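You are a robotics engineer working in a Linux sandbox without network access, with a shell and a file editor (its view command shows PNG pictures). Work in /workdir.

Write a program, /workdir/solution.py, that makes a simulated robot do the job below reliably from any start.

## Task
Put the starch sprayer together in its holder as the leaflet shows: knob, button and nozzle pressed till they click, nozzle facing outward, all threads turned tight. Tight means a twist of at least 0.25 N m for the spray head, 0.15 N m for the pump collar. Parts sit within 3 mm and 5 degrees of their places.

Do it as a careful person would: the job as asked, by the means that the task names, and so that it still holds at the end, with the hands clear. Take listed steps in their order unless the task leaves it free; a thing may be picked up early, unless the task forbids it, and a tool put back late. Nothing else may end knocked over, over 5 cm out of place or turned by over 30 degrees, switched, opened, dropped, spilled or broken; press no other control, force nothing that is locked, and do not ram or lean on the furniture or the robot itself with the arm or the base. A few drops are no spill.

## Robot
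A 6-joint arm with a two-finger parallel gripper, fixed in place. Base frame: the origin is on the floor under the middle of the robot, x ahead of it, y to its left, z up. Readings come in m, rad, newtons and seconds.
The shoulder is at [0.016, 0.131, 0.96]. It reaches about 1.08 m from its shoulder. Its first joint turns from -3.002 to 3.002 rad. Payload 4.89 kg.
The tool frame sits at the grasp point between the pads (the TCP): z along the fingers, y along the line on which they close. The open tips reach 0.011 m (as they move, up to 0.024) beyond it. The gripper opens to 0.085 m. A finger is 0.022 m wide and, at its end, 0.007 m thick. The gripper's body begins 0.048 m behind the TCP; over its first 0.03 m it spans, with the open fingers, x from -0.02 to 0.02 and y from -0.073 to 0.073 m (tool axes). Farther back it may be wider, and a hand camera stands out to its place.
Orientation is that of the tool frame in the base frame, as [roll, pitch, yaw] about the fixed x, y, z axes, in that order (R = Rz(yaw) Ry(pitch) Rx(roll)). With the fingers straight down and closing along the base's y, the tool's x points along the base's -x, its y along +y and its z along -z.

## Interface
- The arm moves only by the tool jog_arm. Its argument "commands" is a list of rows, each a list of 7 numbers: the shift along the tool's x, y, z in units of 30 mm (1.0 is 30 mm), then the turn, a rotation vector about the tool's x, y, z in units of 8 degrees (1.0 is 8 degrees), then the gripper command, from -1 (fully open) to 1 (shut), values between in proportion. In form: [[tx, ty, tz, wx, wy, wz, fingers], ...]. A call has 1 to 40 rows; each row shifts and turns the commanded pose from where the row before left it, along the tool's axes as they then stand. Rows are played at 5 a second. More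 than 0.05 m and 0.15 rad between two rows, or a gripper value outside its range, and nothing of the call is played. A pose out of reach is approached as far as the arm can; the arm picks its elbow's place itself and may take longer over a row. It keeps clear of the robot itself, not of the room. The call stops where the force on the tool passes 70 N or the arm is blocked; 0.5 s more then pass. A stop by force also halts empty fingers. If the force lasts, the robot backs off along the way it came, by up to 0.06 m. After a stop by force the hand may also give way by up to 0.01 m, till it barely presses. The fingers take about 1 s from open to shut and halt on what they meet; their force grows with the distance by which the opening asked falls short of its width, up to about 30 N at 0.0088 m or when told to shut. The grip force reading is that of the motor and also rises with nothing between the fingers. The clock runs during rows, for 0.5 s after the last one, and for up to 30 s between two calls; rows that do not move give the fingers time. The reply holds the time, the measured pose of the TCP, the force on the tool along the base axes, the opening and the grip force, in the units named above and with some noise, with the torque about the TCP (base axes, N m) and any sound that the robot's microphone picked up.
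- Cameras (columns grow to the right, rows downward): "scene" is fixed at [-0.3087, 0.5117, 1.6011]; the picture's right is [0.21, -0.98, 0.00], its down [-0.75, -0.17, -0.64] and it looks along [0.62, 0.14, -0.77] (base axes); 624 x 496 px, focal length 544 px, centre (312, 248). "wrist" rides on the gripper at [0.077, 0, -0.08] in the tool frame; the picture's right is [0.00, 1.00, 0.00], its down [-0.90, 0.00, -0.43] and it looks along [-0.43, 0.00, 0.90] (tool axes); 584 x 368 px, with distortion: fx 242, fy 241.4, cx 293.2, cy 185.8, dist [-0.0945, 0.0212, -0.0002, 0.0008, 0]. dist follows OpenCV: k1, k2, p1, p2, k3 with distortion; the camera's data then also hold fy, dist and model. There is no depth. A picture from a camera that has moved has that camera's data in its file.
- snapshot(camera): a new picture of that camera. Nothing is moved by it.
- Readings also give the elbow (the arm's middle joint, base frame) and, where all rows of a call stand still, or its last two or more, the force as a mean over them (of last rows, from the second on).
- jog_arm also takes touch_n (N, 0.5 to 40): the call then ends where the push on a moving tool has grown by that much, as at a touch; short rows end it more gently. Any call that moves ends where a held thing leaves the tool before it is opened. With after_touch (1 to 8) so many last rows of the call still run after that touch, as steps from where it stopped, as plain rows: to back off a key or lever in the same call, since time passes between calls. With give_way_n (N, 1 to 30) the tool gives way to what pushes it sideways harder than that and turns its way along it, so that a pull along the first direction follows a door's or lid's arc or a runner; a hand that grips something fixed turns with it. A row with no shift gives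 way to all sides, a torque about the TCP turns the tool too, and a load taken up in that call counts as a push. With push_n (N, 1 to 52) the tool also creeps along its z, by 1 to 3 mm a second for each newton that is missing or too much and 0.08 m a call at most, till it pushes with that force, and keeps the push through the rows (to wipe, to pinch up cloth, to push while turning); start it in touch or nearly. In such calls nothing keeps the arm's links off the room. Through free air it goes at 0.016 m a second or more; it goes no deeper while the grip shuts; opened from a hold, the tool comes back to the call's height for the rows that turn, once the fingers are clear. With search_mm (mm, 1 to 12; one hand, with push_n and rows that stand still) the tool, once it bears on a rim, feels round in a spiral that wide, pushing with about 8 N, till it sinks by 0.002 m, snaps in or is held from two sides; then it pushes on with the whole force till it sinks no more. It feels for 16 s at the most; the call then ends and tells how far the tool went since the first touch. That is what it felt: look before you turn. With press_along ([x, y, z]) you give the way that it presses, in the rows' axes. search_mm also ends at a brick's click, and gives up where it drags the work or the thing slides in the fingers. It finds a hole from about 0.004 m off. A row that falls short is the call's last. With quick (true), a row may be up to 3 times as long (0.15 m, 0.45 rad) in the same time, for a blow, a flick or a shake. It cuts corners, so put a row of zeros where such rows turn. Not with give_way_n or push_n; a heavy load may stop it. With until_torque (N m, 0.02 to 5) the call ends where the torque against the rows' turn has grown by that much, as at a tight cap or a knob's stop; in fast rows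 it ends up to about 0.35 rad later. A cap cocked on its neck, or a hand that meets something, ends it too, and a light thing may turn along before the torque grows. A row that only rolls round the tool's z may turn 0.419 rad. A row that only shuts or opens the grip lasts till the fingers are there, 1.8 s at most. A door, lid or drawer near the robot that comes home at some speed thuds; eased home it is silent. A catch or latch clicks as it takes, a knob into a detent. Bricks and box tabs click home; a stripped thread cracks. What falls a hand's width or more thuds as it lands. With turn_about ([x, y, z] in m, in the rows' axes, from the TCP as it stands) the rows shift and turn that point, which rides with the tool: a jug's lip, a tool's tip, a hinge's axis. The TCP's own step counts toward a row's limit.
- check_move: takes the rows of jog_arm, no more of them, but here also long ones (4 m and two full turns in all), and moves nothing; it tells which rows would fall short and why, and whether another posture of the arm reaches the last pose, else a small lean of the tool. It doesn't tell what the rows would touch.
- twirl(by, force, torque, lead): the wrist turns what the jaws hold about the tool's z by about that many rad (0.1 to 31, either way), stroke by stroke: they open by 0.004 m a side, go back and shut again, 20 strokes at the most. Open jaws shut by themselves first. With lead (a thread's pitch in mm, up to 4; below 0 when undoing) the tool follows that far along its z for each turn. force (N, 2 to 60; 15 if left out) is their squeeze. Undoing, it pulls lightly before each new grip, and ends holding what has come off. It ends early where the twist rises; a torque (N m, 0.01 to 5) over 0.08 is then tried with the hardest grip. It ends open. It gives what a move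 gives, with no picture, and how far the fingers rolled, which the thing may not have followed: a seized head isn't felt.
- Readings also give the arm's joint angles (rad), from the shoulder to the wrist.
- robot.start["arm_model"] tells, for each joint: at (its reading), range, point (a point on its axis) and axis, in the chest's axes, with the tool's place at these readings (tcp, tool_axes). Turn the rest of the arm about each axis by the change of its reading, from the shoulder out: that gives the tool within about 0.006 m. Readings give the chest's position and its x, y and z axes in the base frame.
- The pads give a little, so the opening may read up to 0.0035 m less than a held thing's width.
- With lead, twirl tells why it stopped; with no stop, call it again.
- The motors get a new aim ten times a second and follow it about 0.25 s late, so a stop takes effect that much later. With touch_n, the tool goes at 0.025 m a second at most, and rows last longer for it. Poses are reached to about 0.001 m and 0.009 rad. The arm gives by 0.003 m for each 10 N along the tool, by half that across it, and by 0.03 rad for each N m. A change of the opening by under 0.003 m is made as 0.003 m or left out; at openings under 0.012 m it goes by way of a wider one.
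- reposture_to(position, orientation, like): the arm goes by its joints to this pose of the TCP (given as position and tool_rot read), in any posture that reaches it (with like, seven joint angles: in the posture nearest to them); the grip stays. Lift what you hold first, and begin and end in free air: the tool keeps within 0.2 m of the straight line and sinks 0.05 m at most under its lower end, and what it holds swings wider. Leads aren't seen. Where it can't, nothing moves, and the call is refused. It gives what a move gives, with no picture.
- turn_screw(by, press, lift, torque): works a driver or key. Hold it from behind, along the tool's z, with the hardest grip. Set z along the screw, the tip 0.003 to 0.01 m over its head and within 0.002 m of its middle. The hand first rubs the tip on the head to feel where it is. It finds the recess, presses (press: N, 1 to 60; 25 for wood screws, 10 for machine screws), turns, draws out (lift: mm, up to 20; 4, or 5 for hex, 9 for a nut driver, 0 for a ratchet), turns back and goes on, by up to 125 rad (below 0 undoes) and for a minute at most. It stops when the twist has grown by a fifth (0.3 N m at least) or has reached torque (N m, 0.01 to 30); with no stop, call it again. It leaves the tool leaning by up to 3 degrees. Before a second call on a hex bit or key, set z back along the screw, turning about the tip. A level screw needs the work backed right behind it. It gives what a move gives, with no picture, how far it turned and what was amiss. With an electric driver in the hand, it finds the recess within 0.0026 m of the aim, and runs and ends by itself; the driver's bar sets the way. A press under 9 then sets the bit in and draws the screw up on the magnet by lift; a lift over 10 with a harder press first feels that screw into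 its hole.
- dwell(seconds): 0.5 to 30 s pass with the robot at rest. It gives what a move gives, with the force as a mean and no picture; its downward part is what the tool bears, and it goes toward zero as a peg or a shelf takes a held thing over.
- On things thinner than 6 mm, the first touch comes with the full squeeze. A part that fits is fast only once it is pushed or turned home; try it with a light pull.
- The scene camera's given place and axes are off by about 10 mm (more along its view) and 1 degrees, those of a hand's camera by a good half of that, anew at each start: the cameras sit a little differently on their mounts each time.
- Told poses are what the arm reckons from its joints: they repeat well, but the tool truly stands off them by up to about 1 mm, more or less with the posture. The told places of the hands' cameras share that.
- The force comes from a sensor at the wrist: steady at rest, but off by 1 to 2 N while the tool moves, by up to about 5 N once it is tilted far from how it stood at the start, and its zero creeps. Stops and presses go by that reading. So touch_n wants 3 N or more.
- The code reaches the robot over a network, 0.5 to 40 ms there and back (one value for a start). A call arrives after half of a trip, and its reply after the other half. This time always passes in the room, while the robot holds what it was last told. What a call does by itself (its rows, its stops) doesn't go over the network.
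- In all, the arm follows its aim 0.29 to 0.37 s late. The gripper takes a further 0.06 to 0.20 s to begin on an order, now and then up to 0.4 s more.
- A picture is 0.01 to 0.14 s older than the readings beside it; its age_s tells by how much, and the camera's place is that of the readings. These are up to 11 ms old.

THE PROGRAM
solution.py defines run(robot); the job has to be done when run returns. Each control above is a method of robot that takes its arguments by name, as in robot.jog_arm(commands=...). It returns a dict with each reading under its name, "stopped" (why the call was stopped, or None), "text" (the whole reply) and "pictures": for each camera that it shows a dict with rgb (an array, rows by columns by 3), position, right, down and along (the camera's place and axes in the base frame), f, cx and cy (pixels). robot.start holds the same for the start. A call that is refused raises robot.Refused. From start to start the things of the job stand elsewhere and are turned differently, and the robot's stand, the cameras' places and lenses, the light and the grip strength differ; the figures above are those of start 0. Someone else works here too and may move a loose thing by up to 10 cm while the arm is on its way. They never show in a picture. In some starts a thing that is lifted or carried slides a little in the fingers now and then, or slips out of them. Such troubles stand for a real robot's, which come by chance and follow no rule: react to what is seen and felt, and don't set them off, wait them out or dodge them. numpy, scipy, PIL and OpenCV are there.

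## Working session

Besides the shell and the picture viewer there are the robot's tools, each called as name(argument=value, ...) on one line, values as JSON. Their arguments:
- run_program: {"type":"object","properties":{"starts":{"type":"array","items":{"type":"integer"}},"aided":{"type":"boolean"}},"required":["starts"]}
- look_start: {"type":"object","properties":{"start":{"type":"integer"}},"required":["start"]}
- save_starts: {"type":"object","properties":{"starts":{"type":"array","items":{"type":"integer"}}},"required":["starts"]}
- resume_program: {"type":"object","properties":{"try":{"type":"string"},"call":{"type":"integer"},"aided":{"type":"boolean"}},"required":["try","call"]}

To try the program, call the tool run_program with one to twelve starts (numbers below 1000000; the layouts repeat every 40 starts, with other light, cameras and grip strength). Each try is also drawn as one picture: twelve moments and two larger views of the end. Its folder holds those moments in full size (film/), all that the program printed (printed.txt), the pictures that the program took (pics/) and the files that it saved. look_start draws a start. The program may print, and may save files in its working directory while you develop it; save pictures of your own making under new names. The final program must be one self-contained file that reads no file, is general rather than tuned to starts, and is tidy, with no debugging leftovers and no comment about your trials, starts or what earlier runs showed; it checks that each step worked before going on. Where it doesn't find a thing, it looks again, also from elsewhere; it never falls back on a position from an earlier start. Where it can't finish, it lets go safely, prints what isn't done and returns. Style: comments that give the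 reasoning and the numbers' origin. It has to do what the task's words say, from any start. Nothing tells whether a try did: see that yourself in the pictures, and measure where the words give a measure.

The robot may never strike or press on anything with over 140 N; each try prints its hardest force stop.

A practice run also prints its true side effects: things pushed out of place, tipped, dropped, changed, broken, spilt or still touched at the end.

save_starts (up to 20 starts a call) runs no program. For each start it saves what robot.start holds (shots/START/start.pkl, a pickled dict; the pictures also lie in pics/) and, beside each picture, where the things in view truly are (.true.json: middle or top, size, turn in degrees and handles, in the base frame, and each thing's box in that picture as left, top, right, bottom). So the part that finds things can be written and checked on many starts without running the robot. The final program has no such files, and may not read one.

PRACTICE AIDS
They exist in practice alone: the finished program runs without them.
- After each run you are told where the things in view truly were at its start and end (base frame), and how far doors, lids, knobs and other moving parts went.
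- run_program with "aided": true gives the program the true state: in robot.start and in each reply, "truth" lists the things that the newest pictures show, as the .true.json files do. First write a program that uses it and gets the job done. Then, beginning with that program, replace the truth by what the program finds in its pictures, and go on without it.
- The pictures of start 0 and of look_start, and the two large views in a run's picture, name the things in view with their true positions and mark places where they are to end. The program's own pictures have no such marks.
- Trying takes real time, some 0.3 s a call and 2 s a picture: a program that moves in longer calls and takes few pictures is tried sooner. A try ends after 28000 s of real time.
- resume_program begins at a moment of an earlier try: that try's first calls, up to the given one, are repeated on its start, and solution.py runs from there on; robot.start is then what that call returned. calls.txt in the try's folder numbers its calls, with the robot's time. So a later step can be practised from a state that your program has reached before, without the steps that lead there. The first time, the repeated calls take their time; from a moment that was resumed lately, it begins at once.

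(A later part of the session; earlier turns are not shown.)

run_program(starts=[850,851,852,853,854,855,856,857,858,859,860,861])

```text
start 850: the program ran to its end; ended at 975 s after 528 calls; force stops 0; side effects: none; picture: runs/063_start850/film.png
truly, at the start (base frame, m): dip tube middle [0.382, 0.547, 0.791], turned -137.0 degrees; sealing ring middle [0.405, 0.625, 0.756], turned 0.0 degrees; pump barrel middle [0.375, 0.809, 0.785], turned 53.0 degrees; pump plunger middle [0.145, 0.83, 0.8], turned 0.0 degrees; spray head middle [0.485, 0.846, 0.765], turned -51.0 degrees; pump collar middle [0.499, 0.611, 0.749], turned 44.0 degrees; pump knob middle [0.128, 0.587, 0.75], turned 140.0 degrees; thumb button middle [0.019, 0.688, 0.749], turned 132.0 degrees; spray nozzle middle [0.549, 0.736, 0.75], turned -153.0 degrees
truly, at the end (base frame, m): spray head middle [0.289, 0.71, 0.867], turned 0.0 degrees; pump collar middle [0.295, 0.71, 0.889], turned 50.0 degrees; pump knob middle [0.295, 0.71, 0.919], turned 125.0 degrees; thumb button middle [0.245, 0.71, 0.87], turned 163.0 degrees; spray nozzle middle [0.354, 0.71, 0.883], turned -1.0 degrees; starch bottle middle [0.295, 0.71, 0.803], turned 1.0 degrees; blue plug middle [0.02, 0.776, 0.746], turned 0.0 degrees; leaflet middle [0.315, 1.029, 0.873], turned 0.0 degrees; brown plug middle [-0.046, 0.776, 0.746], turned 0.0 degrees; brown lead middle [-0.08, 0.703, 0.743]
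the dip tube is fitted
the sealing ring is fitted
the spray head is fitted
the pump barrel is fitted
the pump plunger is fitted
the pump collar is fitted
the pump knob is fitted
the thumb button is fitted
the spray nozzle is not under the hand as expected
the spray nozzle is fitted
the sprayer is put together

start 851: the program ran to its end; ended at 2438 s after 1212 calls; force stops 0; side effects: none; picture: runs/063_start851/film.png
truly, at the start (base frame, m): dip tube middle [0.154, 0.538, 0.791], turned 38.0 degrees; sealing ring middle [0.355, 0.675, 0.756], turned 0.0 degrees; pump barrel middle [0.024, 0.905, 0.785], turned 84.0 degrees; pump plunger middle [0.095, 0.88, 0.8], turned 0.0 degrees; spray head middle [0.443, 0.777, 0.765], turned -150.0 degrees; pump collar middle [0.275, 0.62, 0.749], turned -97.0 degrees; pump knob middle [0.377, 0.528, 0.75], turned -145.0 degrees; thumb button middle [0.136, 0.659, 0.749], turned -99.0 degrees; spray nozzle middle [0.155, 0.608, 0.75], turned -140.0 degrees
truly, at the end (base frame, m): spray head middle [0.239, 0.76, 0.867], turned 1.0 degrees; pump collar middle [0.245, 0.76, 0.889], turned -91.0 degrees; pump knob middle [0.244, 0.76, 0.919], turned -130.0 degrees; thumb button middle [0.195, 0.759, 0.87], turned -69.0 degrees; spray nozzle middle [0.155, 0.608, 0.75], turned -140.0 degrees; starch bottle middle [0.245, 0.76, 0.803], turned 1.0 degrees; blue plug middle [-0.03, 0.826, 0.746], turned 0.0 degrees; leaflet middle [0.26, 1.063, 0.873], turned 3.0 degrees; brown plug middle [-0.096, 0.826, 0.746], turned 0.0 degrees; brown lead middle [-0.13, 0.753, 0.743]
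the dip tube is fitted
the sealing ring is fitted
the spray head is fitted
the pump barrel is not where it was thought to be
the pump barrel is fitted
the pump plunger is not where it was thought to be
the pump plunger is fitted
the pump collar is fitted
the pump knob is fitted
the thumb button is fitted
the spray nozzle is not where it was thought to be
the spray nozzle is not where it was thought to be
drawing the spray nozzle into the open
the spray nozzle is not where it was thought to be
the spray nozzle is not where it was thought to be
drawing the spray nozzle into the open
the spray nozzle is not where it was thought to be
the hand can't get at the spray nozzle
the hand can't get at the spray nozzle
moving the spray nozzle to a free spot
the spray nozzle is not under the hand as expected
the spray nozzle is not where it was thought to be
drawing the spray nozzle into the open
the spray nozzle is not where it was thought to be
the spray nozzle is nowhere to be seen
the spray nozzle is not where it was thought to be
drawing the spray nozzle into the open
drawing the spray nozzle into the open
the spray nozzle is not where it was thought to be
the spray nozzle is nowhere to be seen
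the spray nozzle could not be fitted
not done: spray nozzle

start 852: the program ran to its end; ended at 952 s after 501 calls; force stops 0; side effects: none; picture: runs/063_start852/film.png
truly, at the start (base frame, m): dip tube middle [0.151, 0.544, 0.791], turned -145.0 degrees; sealing ring middle [0.355, 0.675, 0.756], turned 0.0 degrees; pump barrel middle [0.043, 0.894, 0.785], turned 45.0 degrees; pump plunger middle [0.095, 0.88, 0.8], turned 0.0 degrees; spray head middle [0.372, 0.815, 0.765], turned 66.0 degrees; pump collar middle [0.474, 0.911, 0.749], turned 179.0 degrees; pump knob middle [0.334, 0.553, 0.75], turned -150.0 degrees; thumb button middle [0.466, 0.811, 0.749], turned 68.0 degrees; spray nozzle middle [0.182, 0.914, 0.75], turned 21.0 degrees
truly, at the end (base frame, m): spray head middle [0.239, 0.76, 0.867], turned -1.0 degrees; pump collar middle [0.245, 0.76, 0.889], turned -178.0 degrees; pump knob middle [0.245, 0.76, 0.919], turned -136.0 degrees; thumb button middle [0.195, 0.76, 0.87], turned 82.0 degrees; spray nozzle middle [0.304, 0.759, 0.883], turned -1.0 degrees; starch bottle middle [0.245, 0.76, 0.803], turned -1.0 degrees; blue plug middle [-0.03, 0.826, 0.746], turned 0.0 degrees; leaflet middle [0.291, 1.064, 0.873], turned -2.0 degrees; brown plug middle [-0.096, 0.826, 0.746], turned 0.0 degrees; brown lead middle [-0.13, 0.753, 0.743]
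the dip tube is fitted
the sealing ring is fitted
the spray head is fitted
the pump barrel is fitted
the pump plunger is fitted
the pump collar is fitted
the pump knob is fitted
the thumb button is fitted
the spray nozzle is fitted
the sprayer is put together

start 853: the program ran to its end; ended at 897 s after 495 calls; force stops 0; side effects: none; picture: runs/063_start853/film.png
truly, at the start (base frame, m): dip tube middle [0.443, 0.425, 0.791], turned -127.0 degrees; sealing ring middle [0.702, 0.196, 0.756], turned -46.0 degrees; pump barrel middle [0.58, 0.513, 0.785], turned 3.0 degrees; pump plunger middle [0.654, 0.52, 0.8], turned -45.0 degrees; spray head middle [0.72, 0.408, 0.765], turned 135.0 degrees; pump collar middle [0.86, 0.304, 0.749], turned -16.0 degrees; pump knob middle [0.569, 0.152, 0.75], turned 120.0 degrees; thumb button middle [0.772, 0.197, 0.749], turned -126.0 degrees; spray nozzle middle [0.569, 0.255, 0.75], turned 155.0 degrees; starch bottle middle [0.675, 0.329, 0.803], turned -45.0 degrees; blue plug middle [0.527, 0.57, 0.746], turned -45.0 degrees; brown lead middle [0.405, 0.589, 0.743]
truly, at the end (base frame, m): spray head middle [0.672, 0.333, 0.867], turned -46.0 degrees; pump collar middle [0.676, 0.329, 0.889], turned -25.0 degrees; pump knob middle [0.676, 0.329, 0.919], turned 134.0 degrees; thumb button middle [0.641, 0.365, 0.87], turned -140.0 degrees; spray nozzle middle [0.718, 0.287, 0.883], turned -44.0 degrees; starch bottle middle [0.676, 0.329, 0.803], turned -45.0 degrees; leaflet middle [0.886, 0.509, 0.873], turned -46.0 degrees; blue plug middle [0.527, 0.57, 0.746], turned -45.0 degrees; brown plug middle [0.481, 0.616, 0.746], turned -45.0 degrees; brown lead middle [0.405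, 0.589, 0.743]
the dip tube is fitted
the sealing ring is fitted
the spray head is fitted
the pump barrel is fitted
the pump plunger is fitted
the pump collar is fitted
the pump knob is fitted
the thumb button is fitted
the spray nozzle is fitted
the sprayer is put together

start 854: the program ran to its end; ended at 994 s after 522 calls; force stops 0; side effects: none; picture: runs/063_start854/film.png
truly, at the start (base frame, m): dip tube middle [0.437, 0.326, 0.791], turned -138.0 degrees; sealing ring middle [0.622, 0.262, 0.756], turned -45.0 degrees; pump barrel middle [0.529, 0.291, 0.785], turned 36.0 degrees; pump plunger middle [0.583, 0.591, 0.8], turned -45.0 degrees; spray head middle [0.697, 0.492, 0.765], turned 78.0 degrees; pump collar middle [0.525, 0.438, 0.749], turned 129.0 degrees; pump knob middle [0.779, 0.288, 0.75], turned 34.0 degrees; thumb button middle [0.398, 0.538, 0.749], turned 139.0 degrees; spray nozzle middle [0.39, 0.455, 0.75], turned 161.0 degrees
truly, at the end (base frame, m): spray head middle [0.601, 0.404, 0.867], turned -46.0 degrees; pump collar middle [0.605, 0.4, 0.889], turned 104.0 degrees; pump knob middle [0.605, 0.401, 0.919], turned 49.0 degrees; thumb button middle [0.57, 0.436, 0.87], turned -161.0 degrees; spray nozzle middle [0.646, 0.358, 0.883], turned -46.0 degrees; starch bottle middle [0.605, 0.4, 0.803], turned -45.0 degrees; blue plug middle [0.456, 0.641, 0.746], turned -45.0 degrees; leaflet middle [0.844, 0.611, 0.873], turned -45.0 degrees; brown plug middle [0.41, 0.687, 0.746], turned -45.0 degrees; brown lead middle [0.334, 0.66, 0.743]
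the dip tube is fitted
the sealing ring is fitted
moving the pump collar to a free spot
the spray head is fitted
the pump barrel is fitted
the pump plunger is fitted
the pump collar is fitted
the pump knob is fitted
the thumb button is fitted
the spray nozzle is fitted
the sprayer is put together

start 855: the program ran to its end; ended at 981 s after 536 calls; force stops 0; side effects: none; picture: runs/063_start855/film.png
truly, at the start (base frame, m): dip tube middle [0.093, 0.532, 0.791], turned 170.0 degrees; sealing ring middle [0.255, 0.575, 0.756], turned 0.0 degrees; pump barrel middle [-0.007, 0.49, 0.785], turned -76.0 degrees; pump plunger middle [-0.005, 0.78, 0.8], turned 0.0 degrees; spray head middle [0.28, 0.732, 0.765], turned -41.0 degrees; pump collar middle [0.266, 0.467, 0.749], turned -42.0 degrees; pump knob middle [0.323, 0.63, 0.75], turned -8.0 degrees; thumb button middle [0.052, 0.604, 0.749], turned -8.0 degrees; spray nozzle middle [0.11, 0.784, 0.75], turned -18.0 degrees; starch bottle middle [0.145, 0.66, 0.803], turned 0.0 degrees
truly, at the end (base frame, m): spray head middle [0.139, 0.66, 0.867], turned 3.0 degrees; pump collar middle [0.145, 0.66, 0.889], turned -40.0 degrees; pump knob middle [0.145, 0.661, 0.919], turned 6.0 degrees; thumb button middle [0.095, 0.658, 0.87], turned -9.0 degrees; spray nozzle middle [0.205, 0.663, 0.883], turned 1.0 degrees; starch bottle middle [0.145, 0.66, 0.803], turned 1.0 degrees; leaflet middle [0.135, 0.944, 0.873], turned -5.0 degrees; blue plug middle [-0.13, 0.726, 0.746], turned 0.0 degrees; brown plug middle [-0.196, 0.726, 0.746], turned 0.0 degrees; brown lead middle [-0.23, 0.653, 0.743]
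the dip tube is fitted
the sealing ring is fitted
the spray head left the fingers
the spray head is fitted
the pump barrel is fitted
the pump plunger is fitted
the pump collar is fitted
the pump knob is fitted
the thumb button is fitted
the spray nozzle is fitted
the sprayer is put together

start 856: the program ran to its end; ended at 1280 s after 686 calls; force stops 0; side effects: none; picture: runs/063_start856/film.png
truly, at the start (base frame, m): dip tube middle [0.631, 0.25, 0.791], turned -87.0 degrees; sealing ring middle [0.728, 0.226, 0.756], turned -45.0 degrees; pump barrel middle [0.65, 0.614, 0.785], turned 45.0 degrees; pump plunger middle [0.689, 0.555, 0.8], turned -45.0 degrees; spray head middle [0.827, 0.307, 0.765], turned -125.0 degrees; pump collar middle [1.023, 0.293, 0.749], turned -110.0 degrees; pump knob middle [0.794, 0.479, 0.75], turned -6.0 degrees; thumb button middle [0.751, 0.123, 0.749], turned -44.0 degrees; spray nozzle middle [0.601, 0.398, 0.75], turned 39.0 degrees; starch bottle middle [0.711, 0.364, 0.803], turned -45.0 degrees
truly, at the end (base frame, m): spray head middle [0.708, 0.368, 0.867], turned -47.0 degrees; pump collar middle [0.711, 0.364, 0.889], turned -114.0 degrees; pump knob middle [0.712, 0.364, 0.919], turned -9.0 degrees; thumb button middle [0.677, 0.401, 0.87], turned 45.0 degrees; spray nozzle middle [0.753, 0.321, 0.883], turned -45.0 degrees; starch bottle middle [0.711, 0.364, 0.803], turned -45.0 degrees; blue plug middle [0.563, 0.605, 0.746], turned -45.0 degrees; leaflet middle [0.93, 0.578, 0.873], turned -46.0 degrees; brown plug middle [0.516, 0.652, 0.746], turned -45.0 degrees; brown lead middle [0.441, 0.625, 0.743]
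the dip tube is fitted
the sealing ring left the fingers
moving the sealing ring to a free spot
the sealing ring lies on the rim
the sealing ring is fitted
moving the spray nozzle to a free spot
the spray head left the fingers
the spray head is fitted
the pump barrel is fitted
the pump plunger is fitted
the pump collar is fitted
the pump knob is fitted
the thumb button is fitted
the spray nozzle is fitted
the sprayer is put together

start 857: the program ran to its end; ended at 925 s after 487 calls; force stops 0; side effects: none; picture: runs/063_start857/film.png
truly, at the start (base frame, m): dip tube middle [0.169, 0.538, 0.791], turned -112.0 degrees; sealing ring middle [0.305, 0.625, 0.756], turned 0.0 degrees; pump barrel middle [0.235, 0.814, 0.785], turned -152.0 degrees; pump plunger middle [0.045, 0.83, 0.8], turned 0.0 degrees; spray head middle [0.33, 0.798, 0.765], turned 83.0 degrees; pump collar middle [0.408, 0.67, 0.749], turned 145.0 degrees; pump knob middle [0.058, 0.592, 0.75], turned 52.0 degrees; thumb button middle [0.243, 0.54, 0.749], turned -134.0 degrees; spray nozzle middle [0.228, 0.598, 0.75], turned 40.0 degrees; brown lead middle [-0.18, 0.703, 0.743]; yellow lead middle [-0.305, 0.704, 0.743]
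truly, at the end (base frame, m): spray head middle [0.189, 0.71, 0.867], turned 0.0 degrees; pump collar middle [0.195, 0.71, 0.889], turned 152.0 degrees; pump knob middle [0.195, 0.71, 0.919], turned 36.0 degrees; thumb button middle [0.145, 0.71, 0.87], turned -105.0 degrees; spray nozzle middle [0.254, 0.711, 0.883], turned 1.0 degrees; starch bottle middle [0.195, 0.71, 0.803], turned 1.0 degrees; blue plug middle [-0.08, 0.776, 0.746], turned 0.0 degrees; leaflet middle [0.176, 1.022, 0.873], turned 0.0 degrees; brown plug middle [-0.146, 0.776, 0.746], turned 0.0 degrees; brown lead middle [-0.18, 0.703, 0.743]
the dip tube is fitted
the sealing ring is fitted
the spray head is fitted
the pump barrel is fitted
the pump plunger is fitted
the pump collar is fitted
the pump knob is fitted
the thumb button is fitted
the spray nozzle is fitted
the sprayer is put together

start 858: the program ran to its end; ended at 1257 s after 733 calls; force stops 0; side effects: none; picture: runs/063_start858/film.png
truly, at the start (base frame, m): dip tube middle [0.757, 0.382, 0.791], turned 69.0 degrees; sealing ring middle [0.732, 0.088, 0.756], turned -43.0 degrees; pump barrel middle [0.652, 0.491, 0.785], turned 2.0 degrees; pump plunger middle [0.689, 0.414, 0.8], turned -45.0 degrees; spray head middle [0.864, 0.248, 0.765], turned -31.0 degrees; pump collar middle [0.904, 0.118, 0.749], turned -1.0 degrees; pump knob middle [0.594, 0.15, 0.75], turned -175.0 degrees; thumb button middle [0.523, 0.238, 0.749], turned 168.0 degrees; spray nozzle middle [0.717, 0.332, 0.75], turned -154.0 degrees; brown lead middle [0.441, 0.483, 0.743]; yellow lead middle [0.352, 0.572, 0.743]; brown plug middle [0.468, 0.558, 0.746], turned -45.0 degrees; yellow plug middle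 [0.428, 0.599, 0.746], turned -45.0 degrees; brown plug middle [0.516, 0.51, 0.746], turned -45.0 degrees; yellow plug middle [0.379, 0.647, 0.746], turned -45.0 degrees; blue plug middle [0.563, 0.464, 0.746], turned -45.0 degrees
truly, at the end (base frame, m): spray head middle [0.707, 0.228, 0.867], turned -45.0 degrees; pump collar middle [0.711, 0.224, 0.889], turned -9.0 degrees; pump knob middle [0.71, 0.224, 0.919], turned -148.0 degrees; thumb button middle [0.675, 0.259, 0.87], turned -132.0 degrees; spray nozzle middle [0.753, 0.182, 0.884], turned -45.0 degrees; starch bottle middle [0.711, 0.224, 0.803], turned -45.0 degrees; blue plug middle [0.563, 0.464, 0.746], turned -45.0 degrees; leaflet middle [0.913, 0.459, 0.873], turned -47.0 degrees; brown plug middle [0.516, 0.51, 0.746], turned -45.0 degrees; brown lead middle [0.441, 0.483, 0.743]
the dip tube is fitted
the sealing ring is fitted
the spray head is fitted
the pump barrel is fitted
the pump plunger is fitted
the pump collar is fitted
the pump knob is not where it was thought to be
the pump knob is fitted
the thumb button is fitted
the spray nozzle is not where it was thought to be
moving the spray nozzle to a free spot
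moving the spray nozzle to a free spot
as it sits in the hand, the spray nozzle can't be put there
the spray nozzle is fitted
the sprayer is put together

start 859: the program ran to its end; ended at 972 s after 527 calls; force stops 0; side effects: none; picture: runs/063_start859/film.png
truly, at the start (base frame, m): dip tube middle [0.204, 0.661, 0.791], turned -136.0 degrees; sealing ring middle [0.405, 0.625, 0.756], turned 0.0 degrees; pump barrel middle [0.102, 0.844, 0.785], turned -131.0 degrees; pump plunger middle [0.145, 0.83, 0.8], turned 0.0 degrees; spray head middle [0.443, 0.806, 0.765], turned 7.0 degrees; pump collar middle [0.465, 0.708, 0.749], turned 89.0 degrees; pump knob middle [0.329, 0.568, 0.75], turned 178.0 degrees; thumb button middle [0.392, 0.709, 0.749], turned 5.0 degrees; spray nozzle middle [0.216, 0.818, 0.75], turned 76.0 degrees; brown lead middle [-0.08, 0.703, 0.743]; yellow lead middle [-0.205, 0.704, 0.743]; brown plug middle [-0.046, 0.776, 0.746], turned 0.0 degrees; brown plug middle [-0.114, 0.776, 0.746], turned 0.0 degrees
truly, at the end (base frame, m): spray head middle [0.289, 0.709, 0.867], turned 0.0 degrees; pump collar middle [0.295, 0.709, 0.889], turned 88.0 degrees; pump knob middle [0.295, 0.71, 0.919], turned -171.0 degrees; thumb button middle [0.245, 0.709, 0.87], turned 64.0 degrees; spray nozzle middle [0.354, 0.709, 0.883], turned 0.0 degrees; starch bottle middle [0.295, 0.709, 0.803], turned 0.0 degrees; blue plug middle [0.02, 0.776, 0.746], turned 0.0 degrees; leaflet middle [0.337, 1.0, 0.873], turned 4.0 degrees; brown plug middle [-0.046, 0.776, 0.746], turned 0.0 degrees; brown lead middle [-0.08, 0.703, 0.743]
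the dip tube is fitted
the sealing ring lies on the rim
the sealing ring is fitted
the spray head is fitted
the pump barrel is fitted
the pump plunger is fitted
the pump collar is fitted
the pump knob is fitted
the thumb button is fitted
the spray nozzle is fitted
the sprayer is put together

start 860: the program ran to its end; ended at 935 s after 502 calls; force stops 0; side effects: none; picture: runs/063_start860/film.png
truly, at the start (base frame, m): dip tube middle [0.361, 0.486, 0.791], turned -178.0 degrees; sealing ring middle [0.405, 0.575, 0.756], turned 0.0 degrees; pump barrel middle [0.147, 0.503, 0.785], turned -175.0 degrees; pump plunger middle [0.145, 0.78, 0.8], turned 0.0 degrees; spray head middle [0.436, 0.743, 0.765], turned -179.0 degrees; pump collar middle [0.198, 0.798, 0.749], turned 121.0 degrees; pump knob middle [0.321, 0.79, 0.75], turned -169.0 degrees; thumb button middle [0.501, 0.614, 0.749], turned 155.0 degrees; spray nozzle middle [0.281, 0.424, 0.75], turned 112.0 degrees; brown lead middle [-0.08, 0.653, 0.743]; yellow lead middle [-0.205, 0.654, 0.743]
truly, at the end (base frame, m): spray head middle [0.289, 0.66, 0.867], turned -2.0 degrees; pump collar middle [0.295, 0.66, 0.889], turned 89.0 degrees; pump knob middle [0.295, 0.66, 0.919], turned -169.0 degrees; thumb button middle [0.245, 0.662, 0.87], turned -114.0 degrees; spray nozzle middle [0.355, 0.658, 0.883], turned -3.0 degrees; starch bottle middle [0.295, 0.66, 0.803], turned 2.0 degrees; blue plug middle [0.02, 0.726, 0.746], turned 0.0 degrees; leaflet middle [0.32, 0.973, 0.873], turned -1.0 degrees; brown plug middle [-0.046, 0.726, 0.746], turned 0.0 degrees; brown lead middle [-0.08, 0.653, 0.743]
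the dip tube is fitted
the sealing ring is fitted
the spray head is fitted
the pump barrel is fitted
the pump plunger is fitted
the pump collar is fitted
the pump knob is fitted
the thumb button is fitted
the spray nozzle is fitted
the sprayer is put together

start 861: the program ran to its end; ended at 2012 s after 859 calls; force stops 0; side effects: none; picture: runs/063_start861/film.png
truly, at the start (base frame, m): dip tube middle [0.065, 0.924, 0.791], turned 113.0 degrees; sealing ring middle [0.255, 0.672, 0.756], turned -1.0 degrees; pump barrel middle [0.246, 0.785, 0.785], turned 144.0 degrees; pump plunger middle [-0.005, 0.88, 0.8], turned 0.0 degrees; spray head middle [0.366, 0.65, 0.765], turned -138.0 degrees; pump collar middle [0.175, 0.62, 0.749], turned 25.0 degrees; pump knob middle [0.271, 0.844, 0.75], turned -166.0 degrees; thumb button middle [0.225, 0.937, 0.749], turned -103.0 degrees; spray nozzle middle [0.356, 0.767, 0.75], turned 0.0 degrees
truly, at the end (base frame, m): spray head middle [0.139, 0.76, 0.867], turned 3.0 degrees; pump collar middle [0.144, 0.761, 0.889], turned 9.0 degrees; pump knob middle [0.144, 0.761, 0.919], turned -150.0 degrees; thumb button middle [0.094, 0.758, 0.87], turned 85.0 degrees; spray nozzle middle [0.204, 0.764, 0.883], turned 5.0 degrees; starch bottle middle [0.144, 0.761, 0.803], turned 0.0 degrees; blue plug middle [-0.13, 0.826, 0.746], turned 0.0 degrees; leaflet middle [0.165, 1.079, 0.873], turned 0.0 degrees; brown plug middle [-0.196, 0.826, 0.746], turned 0.0 degrees; brown lead middle [-0.23, 0.753, 0.743]
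the dip tube is fitted
the sealing ring is fitted
the spray head is fitted
the pump barrel is fitted
the pump plunger is fitted
the pump collar is fitted
the pump knob is fitted
the thumb button is not under the hand as expected
the thumb button left the fingers
the hand can't get at the thumb button
the hand can't get at the thumb button
the hand can't get at the thumb button
the hand can't get at the thumb button
the hand can't get at the thumb button
the hand can't get at the thumb button
the hand can't get at the thumb button
the hand can't get at the thumb button
the hand can't get at the thumb button
the hand can't get at the thumb button
the hand can't get at the thumb button
moving the thumb button to a free spot
moving the thumb button to a free spot
the thumb button is fitted
the spray nozzle is fitted
the sprayer is put together
```

View /workdir/runs/063_start851/film.png

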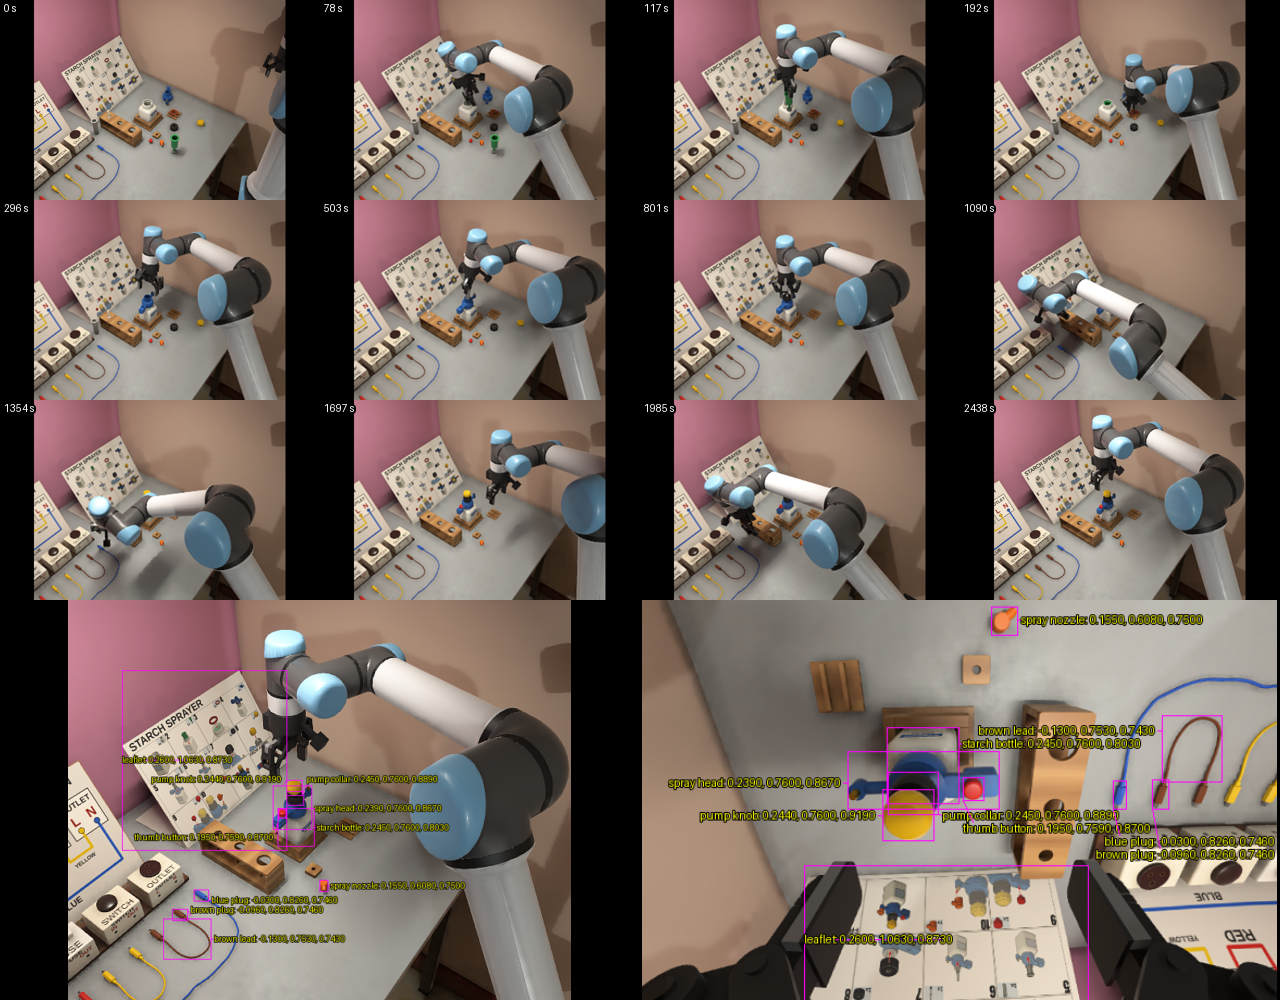

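```bash
cd /workdir; cat src/60_cell.py
```

```text
# ---------------------------------------------------------------- looking and moving about

def standing(x, y, z, towards, tilt=0):
    """Tool pose with the fingers down and the camera towards that bearing; a positive tilt lowers the camera."""
    return pose((x, y, z), towards * DEG * UP) @ DOWN @ about("y", -tilt * DEG)


# Together the high views show every corner of the bench past the rack and the bottle. The low ones, with their
# slant, pin the camera's mount down.
HIGH_VIEWS = [standing(*v) for v in ((0, -170, 250, -90), (-40, 40, 250, -90), (110, 100, 230, 0, -18),
                                     (120, -90, 240, -20, -5), (-150, -60, 240, -170, 10), (-110, 110, 250, 160, -10))]
LOW_VIEWS = [standing(*v) for v in ((-50, -30, 165, -150, -25), (0, 30, 175, -90, 25), (10, -40, 170, -60, -25))]
HOME = standing(-40, -20, 280, -90)  # the fingertips 80 mm over the finished sprayer
OVER_ALL = 125  # clears the tallest loose part (114 mm), wherever it may stand
PLAUSIBLE = 0.2  # for edge support times colour support; clutter seldom gets nearly half of both right


class Cell:
    """What is known of the bench, and the ways to look at it and move over it."""

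    def __init__(self, robot):
        self.robot, self.arm = robot, Arm(robot)
        self.mount, self.gain = HERE, 1.0  # the hand camera's true seat, and its white balance
        # Till the leaflet is found, the arm keeps off the whole back of the bench.
        self.places = {FIXTURE: HERE, BOTTLE: HERE, ROOM: HERE, LEAFLET: pose((20, 170, 0))}
        self.done = []  # the parts that are fitted
        self.unsure = set()  # parts that may lie any way up
        # Where to look first for a part: where it was taken from or was going, and for the plunger in the rack.
        self.likeliest = {part: [] for part in PARTS}
        self.likeliest[PLUNGER] = [stood(hole.at, PLUNGER.stands) for hole in RACK_HOLES]
        self.refuted = {part: [] for part in PARTS}  # places that a closer look did not bear out
        self.views = []  # since anything last changed on the bench
        self.first = []  # views of the bench as it was laid out
        self.held, self.grip, self.width = None, HERE, 0.0  # the part in the hand, its pose there, the opening on it
        self.random = np.random.default_rng(0)

    def things(self, *but):
        return [(shape, T) for shape, T in self.places.items() if shape not in but]

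    def loose(self):
        return [part for part in PARTS if part not in self.done and part is not self.held]

    # -- moving

    @property
    def pace(self):
        """Millimetres a row in free air; a load goes gently, so as not to be flung if it comes loose."""
        return 25.0 if self.held else FAST_SHIFT

    def route(self, goal):
        """Stops on a clear way to the goal: straight up, across, and straight down. Empty if there is none."""
        arm, start, things = self.arm, self.arm.tool, self.things()
        load = carry(self.grip, self.held.skin) if self.held else np.zeros((0, 3))
        reach = np.vstack([hand_balls(arm.opening)[0], load])
        hang = max(T[2, 3] - carry(T, reach)[:, 2].min() for T in (start, goal))
        ends = arm.gap(np.array([start, goal]), arm.opening, things, load)
        if ends[1] == OUT_OF_REACH:
            return []
        least = min(4, *ends) - 1  # 3 mm covers the models' error, unless an end of the way is tighter than that

        # A loose part may have been moved, so the hand stays over the tallest. The lower a load is carried, the
        # less it bounces if it falls; the plunger stays in its rack till it is its turn.
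        floor = 22 + max((p.high[2] for p in self.loose() if p is not PLUNGER), default=0) if self.held else OVER_ALL

        def cost(stops):
            """One for each 10 mm, and more where a load is high or the way passes within 15 mm of something."""
            poses = np.concatenate([arm.between(a, b, 10, 0.08) for a, b in zip([start] + stops, stops)])
            gaps = arm.gap(poses, arm.opening, things, load)
            rise = (poses[:, 2, 3] - hang - floor).clip(min=0) / 30 * bool(self.held)
            return np.sum(1 + rise + (15 - gaps).clip(min=0) ** 2 / 10) + 1e6 * (gaps.min() < least)

        def plain():
            for height in hang + np.array([floor, floor + 45, 160, 205, 255]):
                a, b = (raised(T, max(0, height - T[2, 3])) for T in (start, goal))
                across = pose(b[:3, 3] - a[:3, 3])
                yield from ([a, *via, b, goal] for via in ([], [across @ a], [inverse(across) @ b], [HOME]))
                if self.held and height < hang + 160 and a[2, 3] < goal[2, 3] - 20:
                    yield from staying_low(a)

        def staying_low(a):  # round the bottle if need be, and rising only near the goal
            for short, bearing in zip(*grid((70, 100, 130), np.arange(0, 360, 45) * DEG)):
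                near = pose(short * about("z", bearing)[:3, 0]) @ goal
                low = raised(near, a[2, 3] - near[2, 3])
                half = (a + low)[:3, 3] / 2 * (1, 1, 0)
                wide = pose(unit(half) * max(length(half), 190) - low[:3, 3] * (1, 1, 0)) @ low
                yield from ([a, *via, low, near, goal] for via in ([], [wide]))

        def roundabout():  # near the end of its reach the arm can rise only by drawing in
            inward = unit(carry(inverse(arm.bench), SHOULDER[None])[0] * (1, 1, 0))
            for k in range(80):
                a, b = (pose(self.random.choice([0, 40, 90]) * inward + self.random.uniform(0, 180) * UP) @ T
                        for T in (start, goal))
                via = standing(*self.random.uniform((-200, -300, OVER_ALL + hang, -180, -40), (150, 80, 380, 180, 40)))
                yield [a, via, b, goal]

        for ways in (plain, roundabout):
            options = list(ways())
            costs = [cost(stops) for stops in options]
            if min(costs) < 1e6:
                return options[np.argmin(costs)]
        return []

    def slipped(self):
        """Raises if the jaws have closed in on where the held part was."""
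        if self.held and self.arm.opening < self.width - 0.5 * SQUEEZE:
            part, self.held = self.held, None
            self.lose(part)
            self.arm.note(self.robot.dwell(seconds=3))  # till it has stopped rolling
            self.views = []
            raise Trouble(f"the {part.name} left the fingers")

    def move(self, goal, step=FAST_SHIFT, **options):
        """Straight to the goal. False if a touch that was asked for ended the move."""
        guard = {"touch_n": 15} if self.arm.knocks else {}  # three times what the force reading may drift
        for _ in range(4):
            arrived = self.arm.line(goal, step, **{**guard, **options})
            if "held thing" in self.arm.stopped:  # it may only have slid: see whether the jaws close in
                self.arm.shift((0, 0, 0), rest=4)
                self.slipped()
                continue
            self.slipped()
            if arrived or "touch_n" in options:
                return arrived
            self.arm.knocks += 1
            break
        raise Trouble(f"the arm stopped: {self.arm.stopped}")

    def visit(self, goal):
        """Goes to the goal by a clear way. False if there is none."""
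        stops = self.route(goal)
        for stop in stops:
            if length((stop - self.arm.tool)[:3, 3]) <= 2 and angle_between(stop, self.arm.tool) <= 1.5 * DEG:
                continue  # it is there already, as nearly as the arm reaches a pose
            if stop is goal:
                self.descend(stop)
            else:
                self.move(stop, self.pace)
        return bool(stops)

    def descend(self, goal):
        """Straight to the goal. It goes slowly and ready to stop at a touch from where the hand passes near
        something, and wherever it sinks with a load or down among the loose parts."""
        start = self.arm.tool
        poses = self.arm.between(start, goal, 5, 0.08)
        safe = self.arm.gap(poses, self.arm.opening, self.things()) > 12
        if goal[2, 3] < start[2, 3] - 10:
            safe &= (poses[:, 2, 3] - tip_reach(self.arm.opening) > OVER_ALL) & (self.held is None)
        quick = np.cumprod(safe).sum()
        if quick:
            self.move(poses[quick - 1], self.pace)
        if quick < len(poses) and not self.move(goal, 5, touch_n=10):
            self.move(start, 10)
            raise Trouble("the hand touched something on its way down")

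    def travel(self, goal):
        if not self.visit(goal):
            raise Trouble("no clear way for the arm")

    # -- looking

    def open_wide(self):
        """Opens the jaws out of the camera's way. The hand first leaves a place that is too tight for that."""
        if any(self.arm.gap(self.arm.tool[None], opening, self.things()) < 1 for opening in (WIDEST / 2, WIDEST)):
            self.travel(HOME)
        self.arm.jaws(WIDEST)

    def picture(self):
        self.arm.shift((0, 0, 0), rest=1)  # a picture may be 0.14 s older than the pose told with it
        return self.robot.snapshot(camera="wrist")["pictures"]["wrist"], self.arm.told, self.arm.opening

    def view(self, picture, told, opening):
        back = inverse(self.arm.bench)
        return View(picture, back @ camera_pose(picture) @ self.mount, back @ told, opening, self.gain)

    def look(self):
        return self.view(*self.picture())

    def keep(self, views):
        self.views = (self.views + views)[-18:]  # each takes up to 9 MB

    def tour(self, poses, margin):
        """Pictures from those of the poses that the arm can take."""
        roomy = self.arm.gap(np.array(poses), self.arm.opening, self.things()) > margin
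        return [self.picture() for T, fine in zip(poses, roomy) if fine and self.visit(T)]

    def anywhere(self, count):
        """Further places to look from, spread over the bench."""
        low, high = (-330, -300, 150, -180, -30), (200, 130, 280, 180, 40)
        return [standing(*self.random.uniform(low, high)) for _ in range(count)]

    def look_closely(self, points, count, *but):
        """Views of the points from near by, past everything else and from well different sides."""
        arm, centre = self.arm, (points.min(0) + points.max(0)) / 2
        self.open_wide()
        spots = np.array([(25, 0, 40), (35, 65, 40), (35, -65, 40), (15, 0, 80), (25, 90, 80), (25, -90, 80),
                          (10, 0, 140), (10, 110, 160), (10, -110, 160)])  # in the tool frame, clear of the fingers
        turns = np.array([standing(0, 0, 0, towards, tilt) for towards in range(0, 360, 20) for tilt in (-25, 0, 25)])
        poses = (pose(centre) @ turns[:, None] @ pose(-spots)).reshape(-1, 4, 4)
        for opening, margin in ((WIDEST, 12), (WIDEST / 2, 5), (0, 5)):  # the jaws may be shut from there
            poses = poses[arm.gap(poses, opening, self.things()) > margin]
        eyes = carry(poses, LENS_AT[None])[:, 0]
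        points = self.random.choice(points, 12)
        hidden = np.any([shape.hides(T, np.tile(points, (len(eyes), 1)), np.repeat(eyes, 12, 0))
                         for shape, T in self.things(*but)], 0).reshape(-1, 12).mean(1)
        size = np.ptp(points, axis=0).max()
        # From 125 mm a pixel is half a millimetre. Views 55 degrees apart tell depth about as well as width.
        cost = 8 * hidden + np.abs(length(eyes - centre) - max(125, 1.4 * size)) / 50
        views = []
        while len(views) < count and cost.min(initial=np.inf) < np.inf:
            k = np.argmin(cost + 0.4 * np.abs(arm.joints(poses) - arm.joints(arm.tool)).sum(1))
            cost[k] = np.inf
            if self.visit(poses[k]):
                views.append(self.look())
                apart = np.arccos(np.clip(unit(eyes - centre) @ unit(eyes[k] - centre), -1, 1))
                cost += 6 * ramp(apart, 55 * DEG, 0)
        if not views:
            raise Trouble("no place to look from")
        self.keep(views)
        return views

    # -- the bench

    def find_the_bench(self):
        """Places the bench frame by the scene camera, and then more nearly by the hand camera."""
        arm, picture = self.arm, self.robot.start["pictures"]["scene"]
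        for _ in range(4):
            support, bench = find_bench(View(picture, camera_pose(picture)), 1100, 180, TABLE)
            if support > 0.5:  # clutter can mimic up to 0.4 of the edges
                break
            # The arm may be in the way. Towards its own stand and upward it meets nothing.
            out = arm.told[:3, 3] * (1, 1, 0)
            arm.shift(40 * UP - unit(out) * np.clip(length(out) - 380, 0, 120) + 70 * np.cross(UP, unit(out)))
            picture = self.robot.snapshot(camera="scene")["pictures"]["scene"]
        else:
            raise Trouble("the holder is not in view")
        arm.bench = bench
        # The scene camera may be 70 mm out, so the hand turns only once it is well away from the wall.
        arm.shift(HOME[:3, 3] - arm.tool[:3, 3])
        arm.jaws(WIDEST)
        for T in (HOME, along("y", -60) @ HOME, along("x", -60) @ HOME):
            self.move(T)
            support, bench = find_bench(self.look(), 120, 10, 0)
            if support > 0.45:
                arm.bench = arm.bench @ bench
                return
        raise Trouble("the holder is not where the scene camera showed it")

    def calibrate(self):
        """Finds the hand camera's seat and the bench frame to about 0.5 mm, the light's cast and the leaflet."""
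        pictures = self.tour(HIGH_VIEWS, 20)
        for more in (LOW_VIEWS, self.anywhere(6), self.anywhere(6)):
            self.mount = calibrate([picture for picture, _, _ in pictures])
            for again in (False, True):  # the first fit makes it safe to go lower for more pictures
                views = [self.view(*p) for p in pictures]
                T = find_nearby(LANDMARKS, views, *[np.arange(-24, 25, 3.0)] * 2, np.arange(-3, 3.1, 1.5), 12)
                T, seat = fit_mount(LANDMARKS, T, views, [(BOTTLE, T)], (5, 4, 3, 2, 1.5, 1, 0.7, 0.7))
                support = edge_support(LANDMARKS, T, views, [(BOTTLE, T)])[0]
                self.mount, self.arm.bench = self.mount @ seat, self.arm.bench @ stood(T, T[2, 3])
                if not again:
                    pictures += self.tour(more, 12)
            if support > 0.6:  # most edges then lie within a pixel of the model's
                break
        else:
            raise Trouble("the hand camera's pictures do not agree")
        self.gain = white_balance(views[:6])
        self.views = [self.view(*p) for p in pictures]
        self.places[LEAFLET] = find_leaflet(self.views, self.things(LEAFLET, ROOM))

    # -- the parts

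    def quality(self, part, T, views):
        """Edge support times colour support. Grey says nothing on a grey table, so there the edges count twice."""
        things = self.things(part)
        edges = edge_support(part, T, views, things)[0]
        return edges * (edges if part.colour == "grey" else colour_support(part, T, views, things))

    def can_rest(self, part, T):
        """A part neither floats nor sinks into things, except into the holes that are made for it."""
        if lean(T) < 20 * DEG and any(length((T - other)[:2, 3]) < 15 for other in self.likeliest[part]):
            return True
        return abs(clearance(carry(T, part.skin), 0, self.things(part))) < 5

    def best_of(self, part, guesses, views):
        """The best of the fits from these guesses: its quality and its pose. One that accounts for more edges, like
        a cap seen from its open side, counts for more, and upright gets the benefit of doubt."""
        def merit(found):
            quality, T = found
            count = edge_support(part, T, views, self.things(part))[1]
            return quality * count ** 0.25 * (1.1 if lean(T) < 10 * DEG else 1)

        fits = [self.settled(part, T, views) for T in guesses]
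        return max(((self.quality(part, T, views) * self.can_rest(part, T), T) for T in fits), key=merit)

    def settled(self, part, T, views):
        """The pose fitted to the views. If that stands on the bench or on the part's stand, it does so exactly."""
        things = self.things(part)
        if len(views) > 1:
            T = fit(part, T, views, things, (3, 3, 3, 8, 8, 8))
        if part is RING and lean(T) > 90 * DEG:  # it is the same either way up
            T = T @ pose(2 * RING.middle) @ DOWN
        for height in {0, part.stands}:
            if lean(T) < 9 * DEG and abs(T[2, 3] - height) < 2.5:
                return fit(part, stood(T, height), views, things, (3, 3, 0.01, 0.01, 0.01, 8), (3, 2, 1.5, 1, 1, 0.7))
        return T if len(views) > 1 else fit(part, T, views, things, (1, 1, 0.3, 1, 1, 2))

    def search(self, part, upright):
        """Looks for the part in the views so far, first where it is likeliest, and notes a plausible place."""
        # One that has fallen may lie on the bench, the holder, the rack or the sprayer.
        heights = [part.stands + 0.8 * part.high[2]] if upright else [5, 13, 25, 40, 82, 95, 125, 160]
        things = self.things(part)

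        def judged(guesses):
            quality, T = self.best_of(part, guesses, self.views)
            middle = carry(T, part.middle[None])[0]
            if part.colour != "grey" and all(length((T - other)[:3, 3]) > 50 for other in self.likeliest[part]):
                # Shaded wood or a drawing on the leaflet can pass for a part, but it did so from the start.
                was, now = (colour_support(part, T, views, things) for views in (self.first, self.views))
                quality *= ramp(now, was, 1) / (now + 1e-9)
            return quality * 0.6 ** sum(length(middle - other) < 20 for other in self.refuted[part]), T

        found = [judged([T] if upright else [T] + jostled(part, T, self.views)) for T in self.likeliest[part]]
        count = 8 if part.colour in ("black", "grey") else 3  # shadows give these more false leads
        for spot in likely_spots(part, self.views, self.first, things, heights, count):
            if any(quality > 2 * PLAUSIBLE for quality, _ in found):
                break
            guess = pose_at(part, spot, self.views, things, "upright" if upright else "any way")
            found.append(judged(other_ways(part, guess, self.views, not upright)))
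        quality, T = best(found)
        if quality > (1.2 if upright else 0.6) * PLAUSIBLE:  # a closer look follows on any find
            self.places[part] = T

    def take_stock(self, needed, upright=False):
        """Checks all loose parts from above and looks for those that have gone; for the needed ones, again and
        again from other places. With `upright`, they are first sought standing as they were laid out."""
        for attempt in range(4):
            if attempt or len(self.views) < 5:
                self.open_wide()
                self.keep([self.view(*p) for p in self.tour(self.anywhere(6) if attempt else HIGH_VIEWS, 12)])
            for part in self.loose():
                if part in self.places and not self.on_bottle(part) and self.gone(part, self.views):
                    self.lose(part)
            # The plainest parts first: once known, they no longer mislead the search for the others.
            for standing_only in (True, False) if upright else (False,):
                for part in (TUBE, HEAD, KNOB, RING, COLLAR, NOZZLE, BUTTON, BARREL, PLUNGER):
                    if part in self.loose() and part not in self.places:
                        self.search(part, standing_only)
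            if all(part in self.places for part in needed):
                return

    def lose(self, part):
        """Forgets where the part is, and which way up."""
        self.places.pop(part, None)
        self.unsure.add(part)

    def on_bottle(self, part):
        """Whether the part is up at the bottle's neck, within the head's span. It may be sunk in so far that only a
        close look shows it."""
        T = self.places[part]
        return carry(T, part.skin)[:, 2].max() > 110 and length(T[:2, 3]) < 80

    def gone(self, part, views):
        """Whether the views show the part's place well, but not the part."""
        T, things = self.places[part], self.things(part)
        views = [v for v in views if v.sees(carry(T, part.flesh), things).mean() > 0.5]
        return bool(views) and self.quality(part, self.settled(part, T, views), views) < 0.7 * PLAUSIBLE

    def track_bottle(self, views):
        """The bottle has play in its holder. Follows it, with what is fitted, by its rim or by the head."""
        anchor, shape = (HEAD, HEAD) if HEAD in self.done else (BOTTLE, RIM)
        was = self.places[anchor]
        T = fit(shape, was, views, self.things(anchor), (2, 2, 1, 0.3, 0.3, 3 * (anchor is HEAD) + 0.01))
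        for thing in [BOTTLE] + self.done:
            self.places[thing] = T @ inverse(was) @ self.places[thing]

    def inspect(self, part):
        """Measures the part's pose from close by; raises if it is not there."""
        if part not in self.places:
            self.take_stock([part])
            if part not in self.places:
                raise Lost(f"the {part.name} is nowhere to be seen")
        T = self.places[part]
        points, on_bottle = carry(T, part.skin), self.on_bottle(part)
        if on_bottle:
            points = points[points[:, 2] > points[:, 2].max() - 25]  # the rest may be sunk in it
        views = self.look_closely(points, 3 if part in self.unsure else 2, part)
        if on_bottle:
            self.track_bottle(views)
        unsure = part in self.unsure
        quality, T = self.best_of(part, other_ways(part, T, views, unsure), views)
        quality *= 1 if unsure else 1.5  # just as it was expected, less evidence will do
        if unsure or quality < 2 * PLAUSIBLE:
            guesses = [T] + jostled(part, T, views) if unsure else []
            for posture in ("any way", "lying"):  # a half hidden part has many fair fits; on its side is the likeliest
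                other = pose_at(part, points.mean(0), views, self.things(part), posture)
                guesses += other_ways(part, other, views, True)
            found = self.best_of(part, guesses, views)
            quality, T = found if unsure else best([(quality, T), found])
        if quality < PLAUSIBLE * (0.7 if part.colour == "grey" else 1):  # grey on grey shows fewer of its edges
            self.refuted[part].append(carry(self.places[part], part.middle[None])[0])
            self.views = views  # the older ones may show it where it no longer is
            self.lose(part)
            raise Trouble(f"the {part.name} is not where it was thought to be")
        self.places[part] = T
        self.unsure.discard(part)
```

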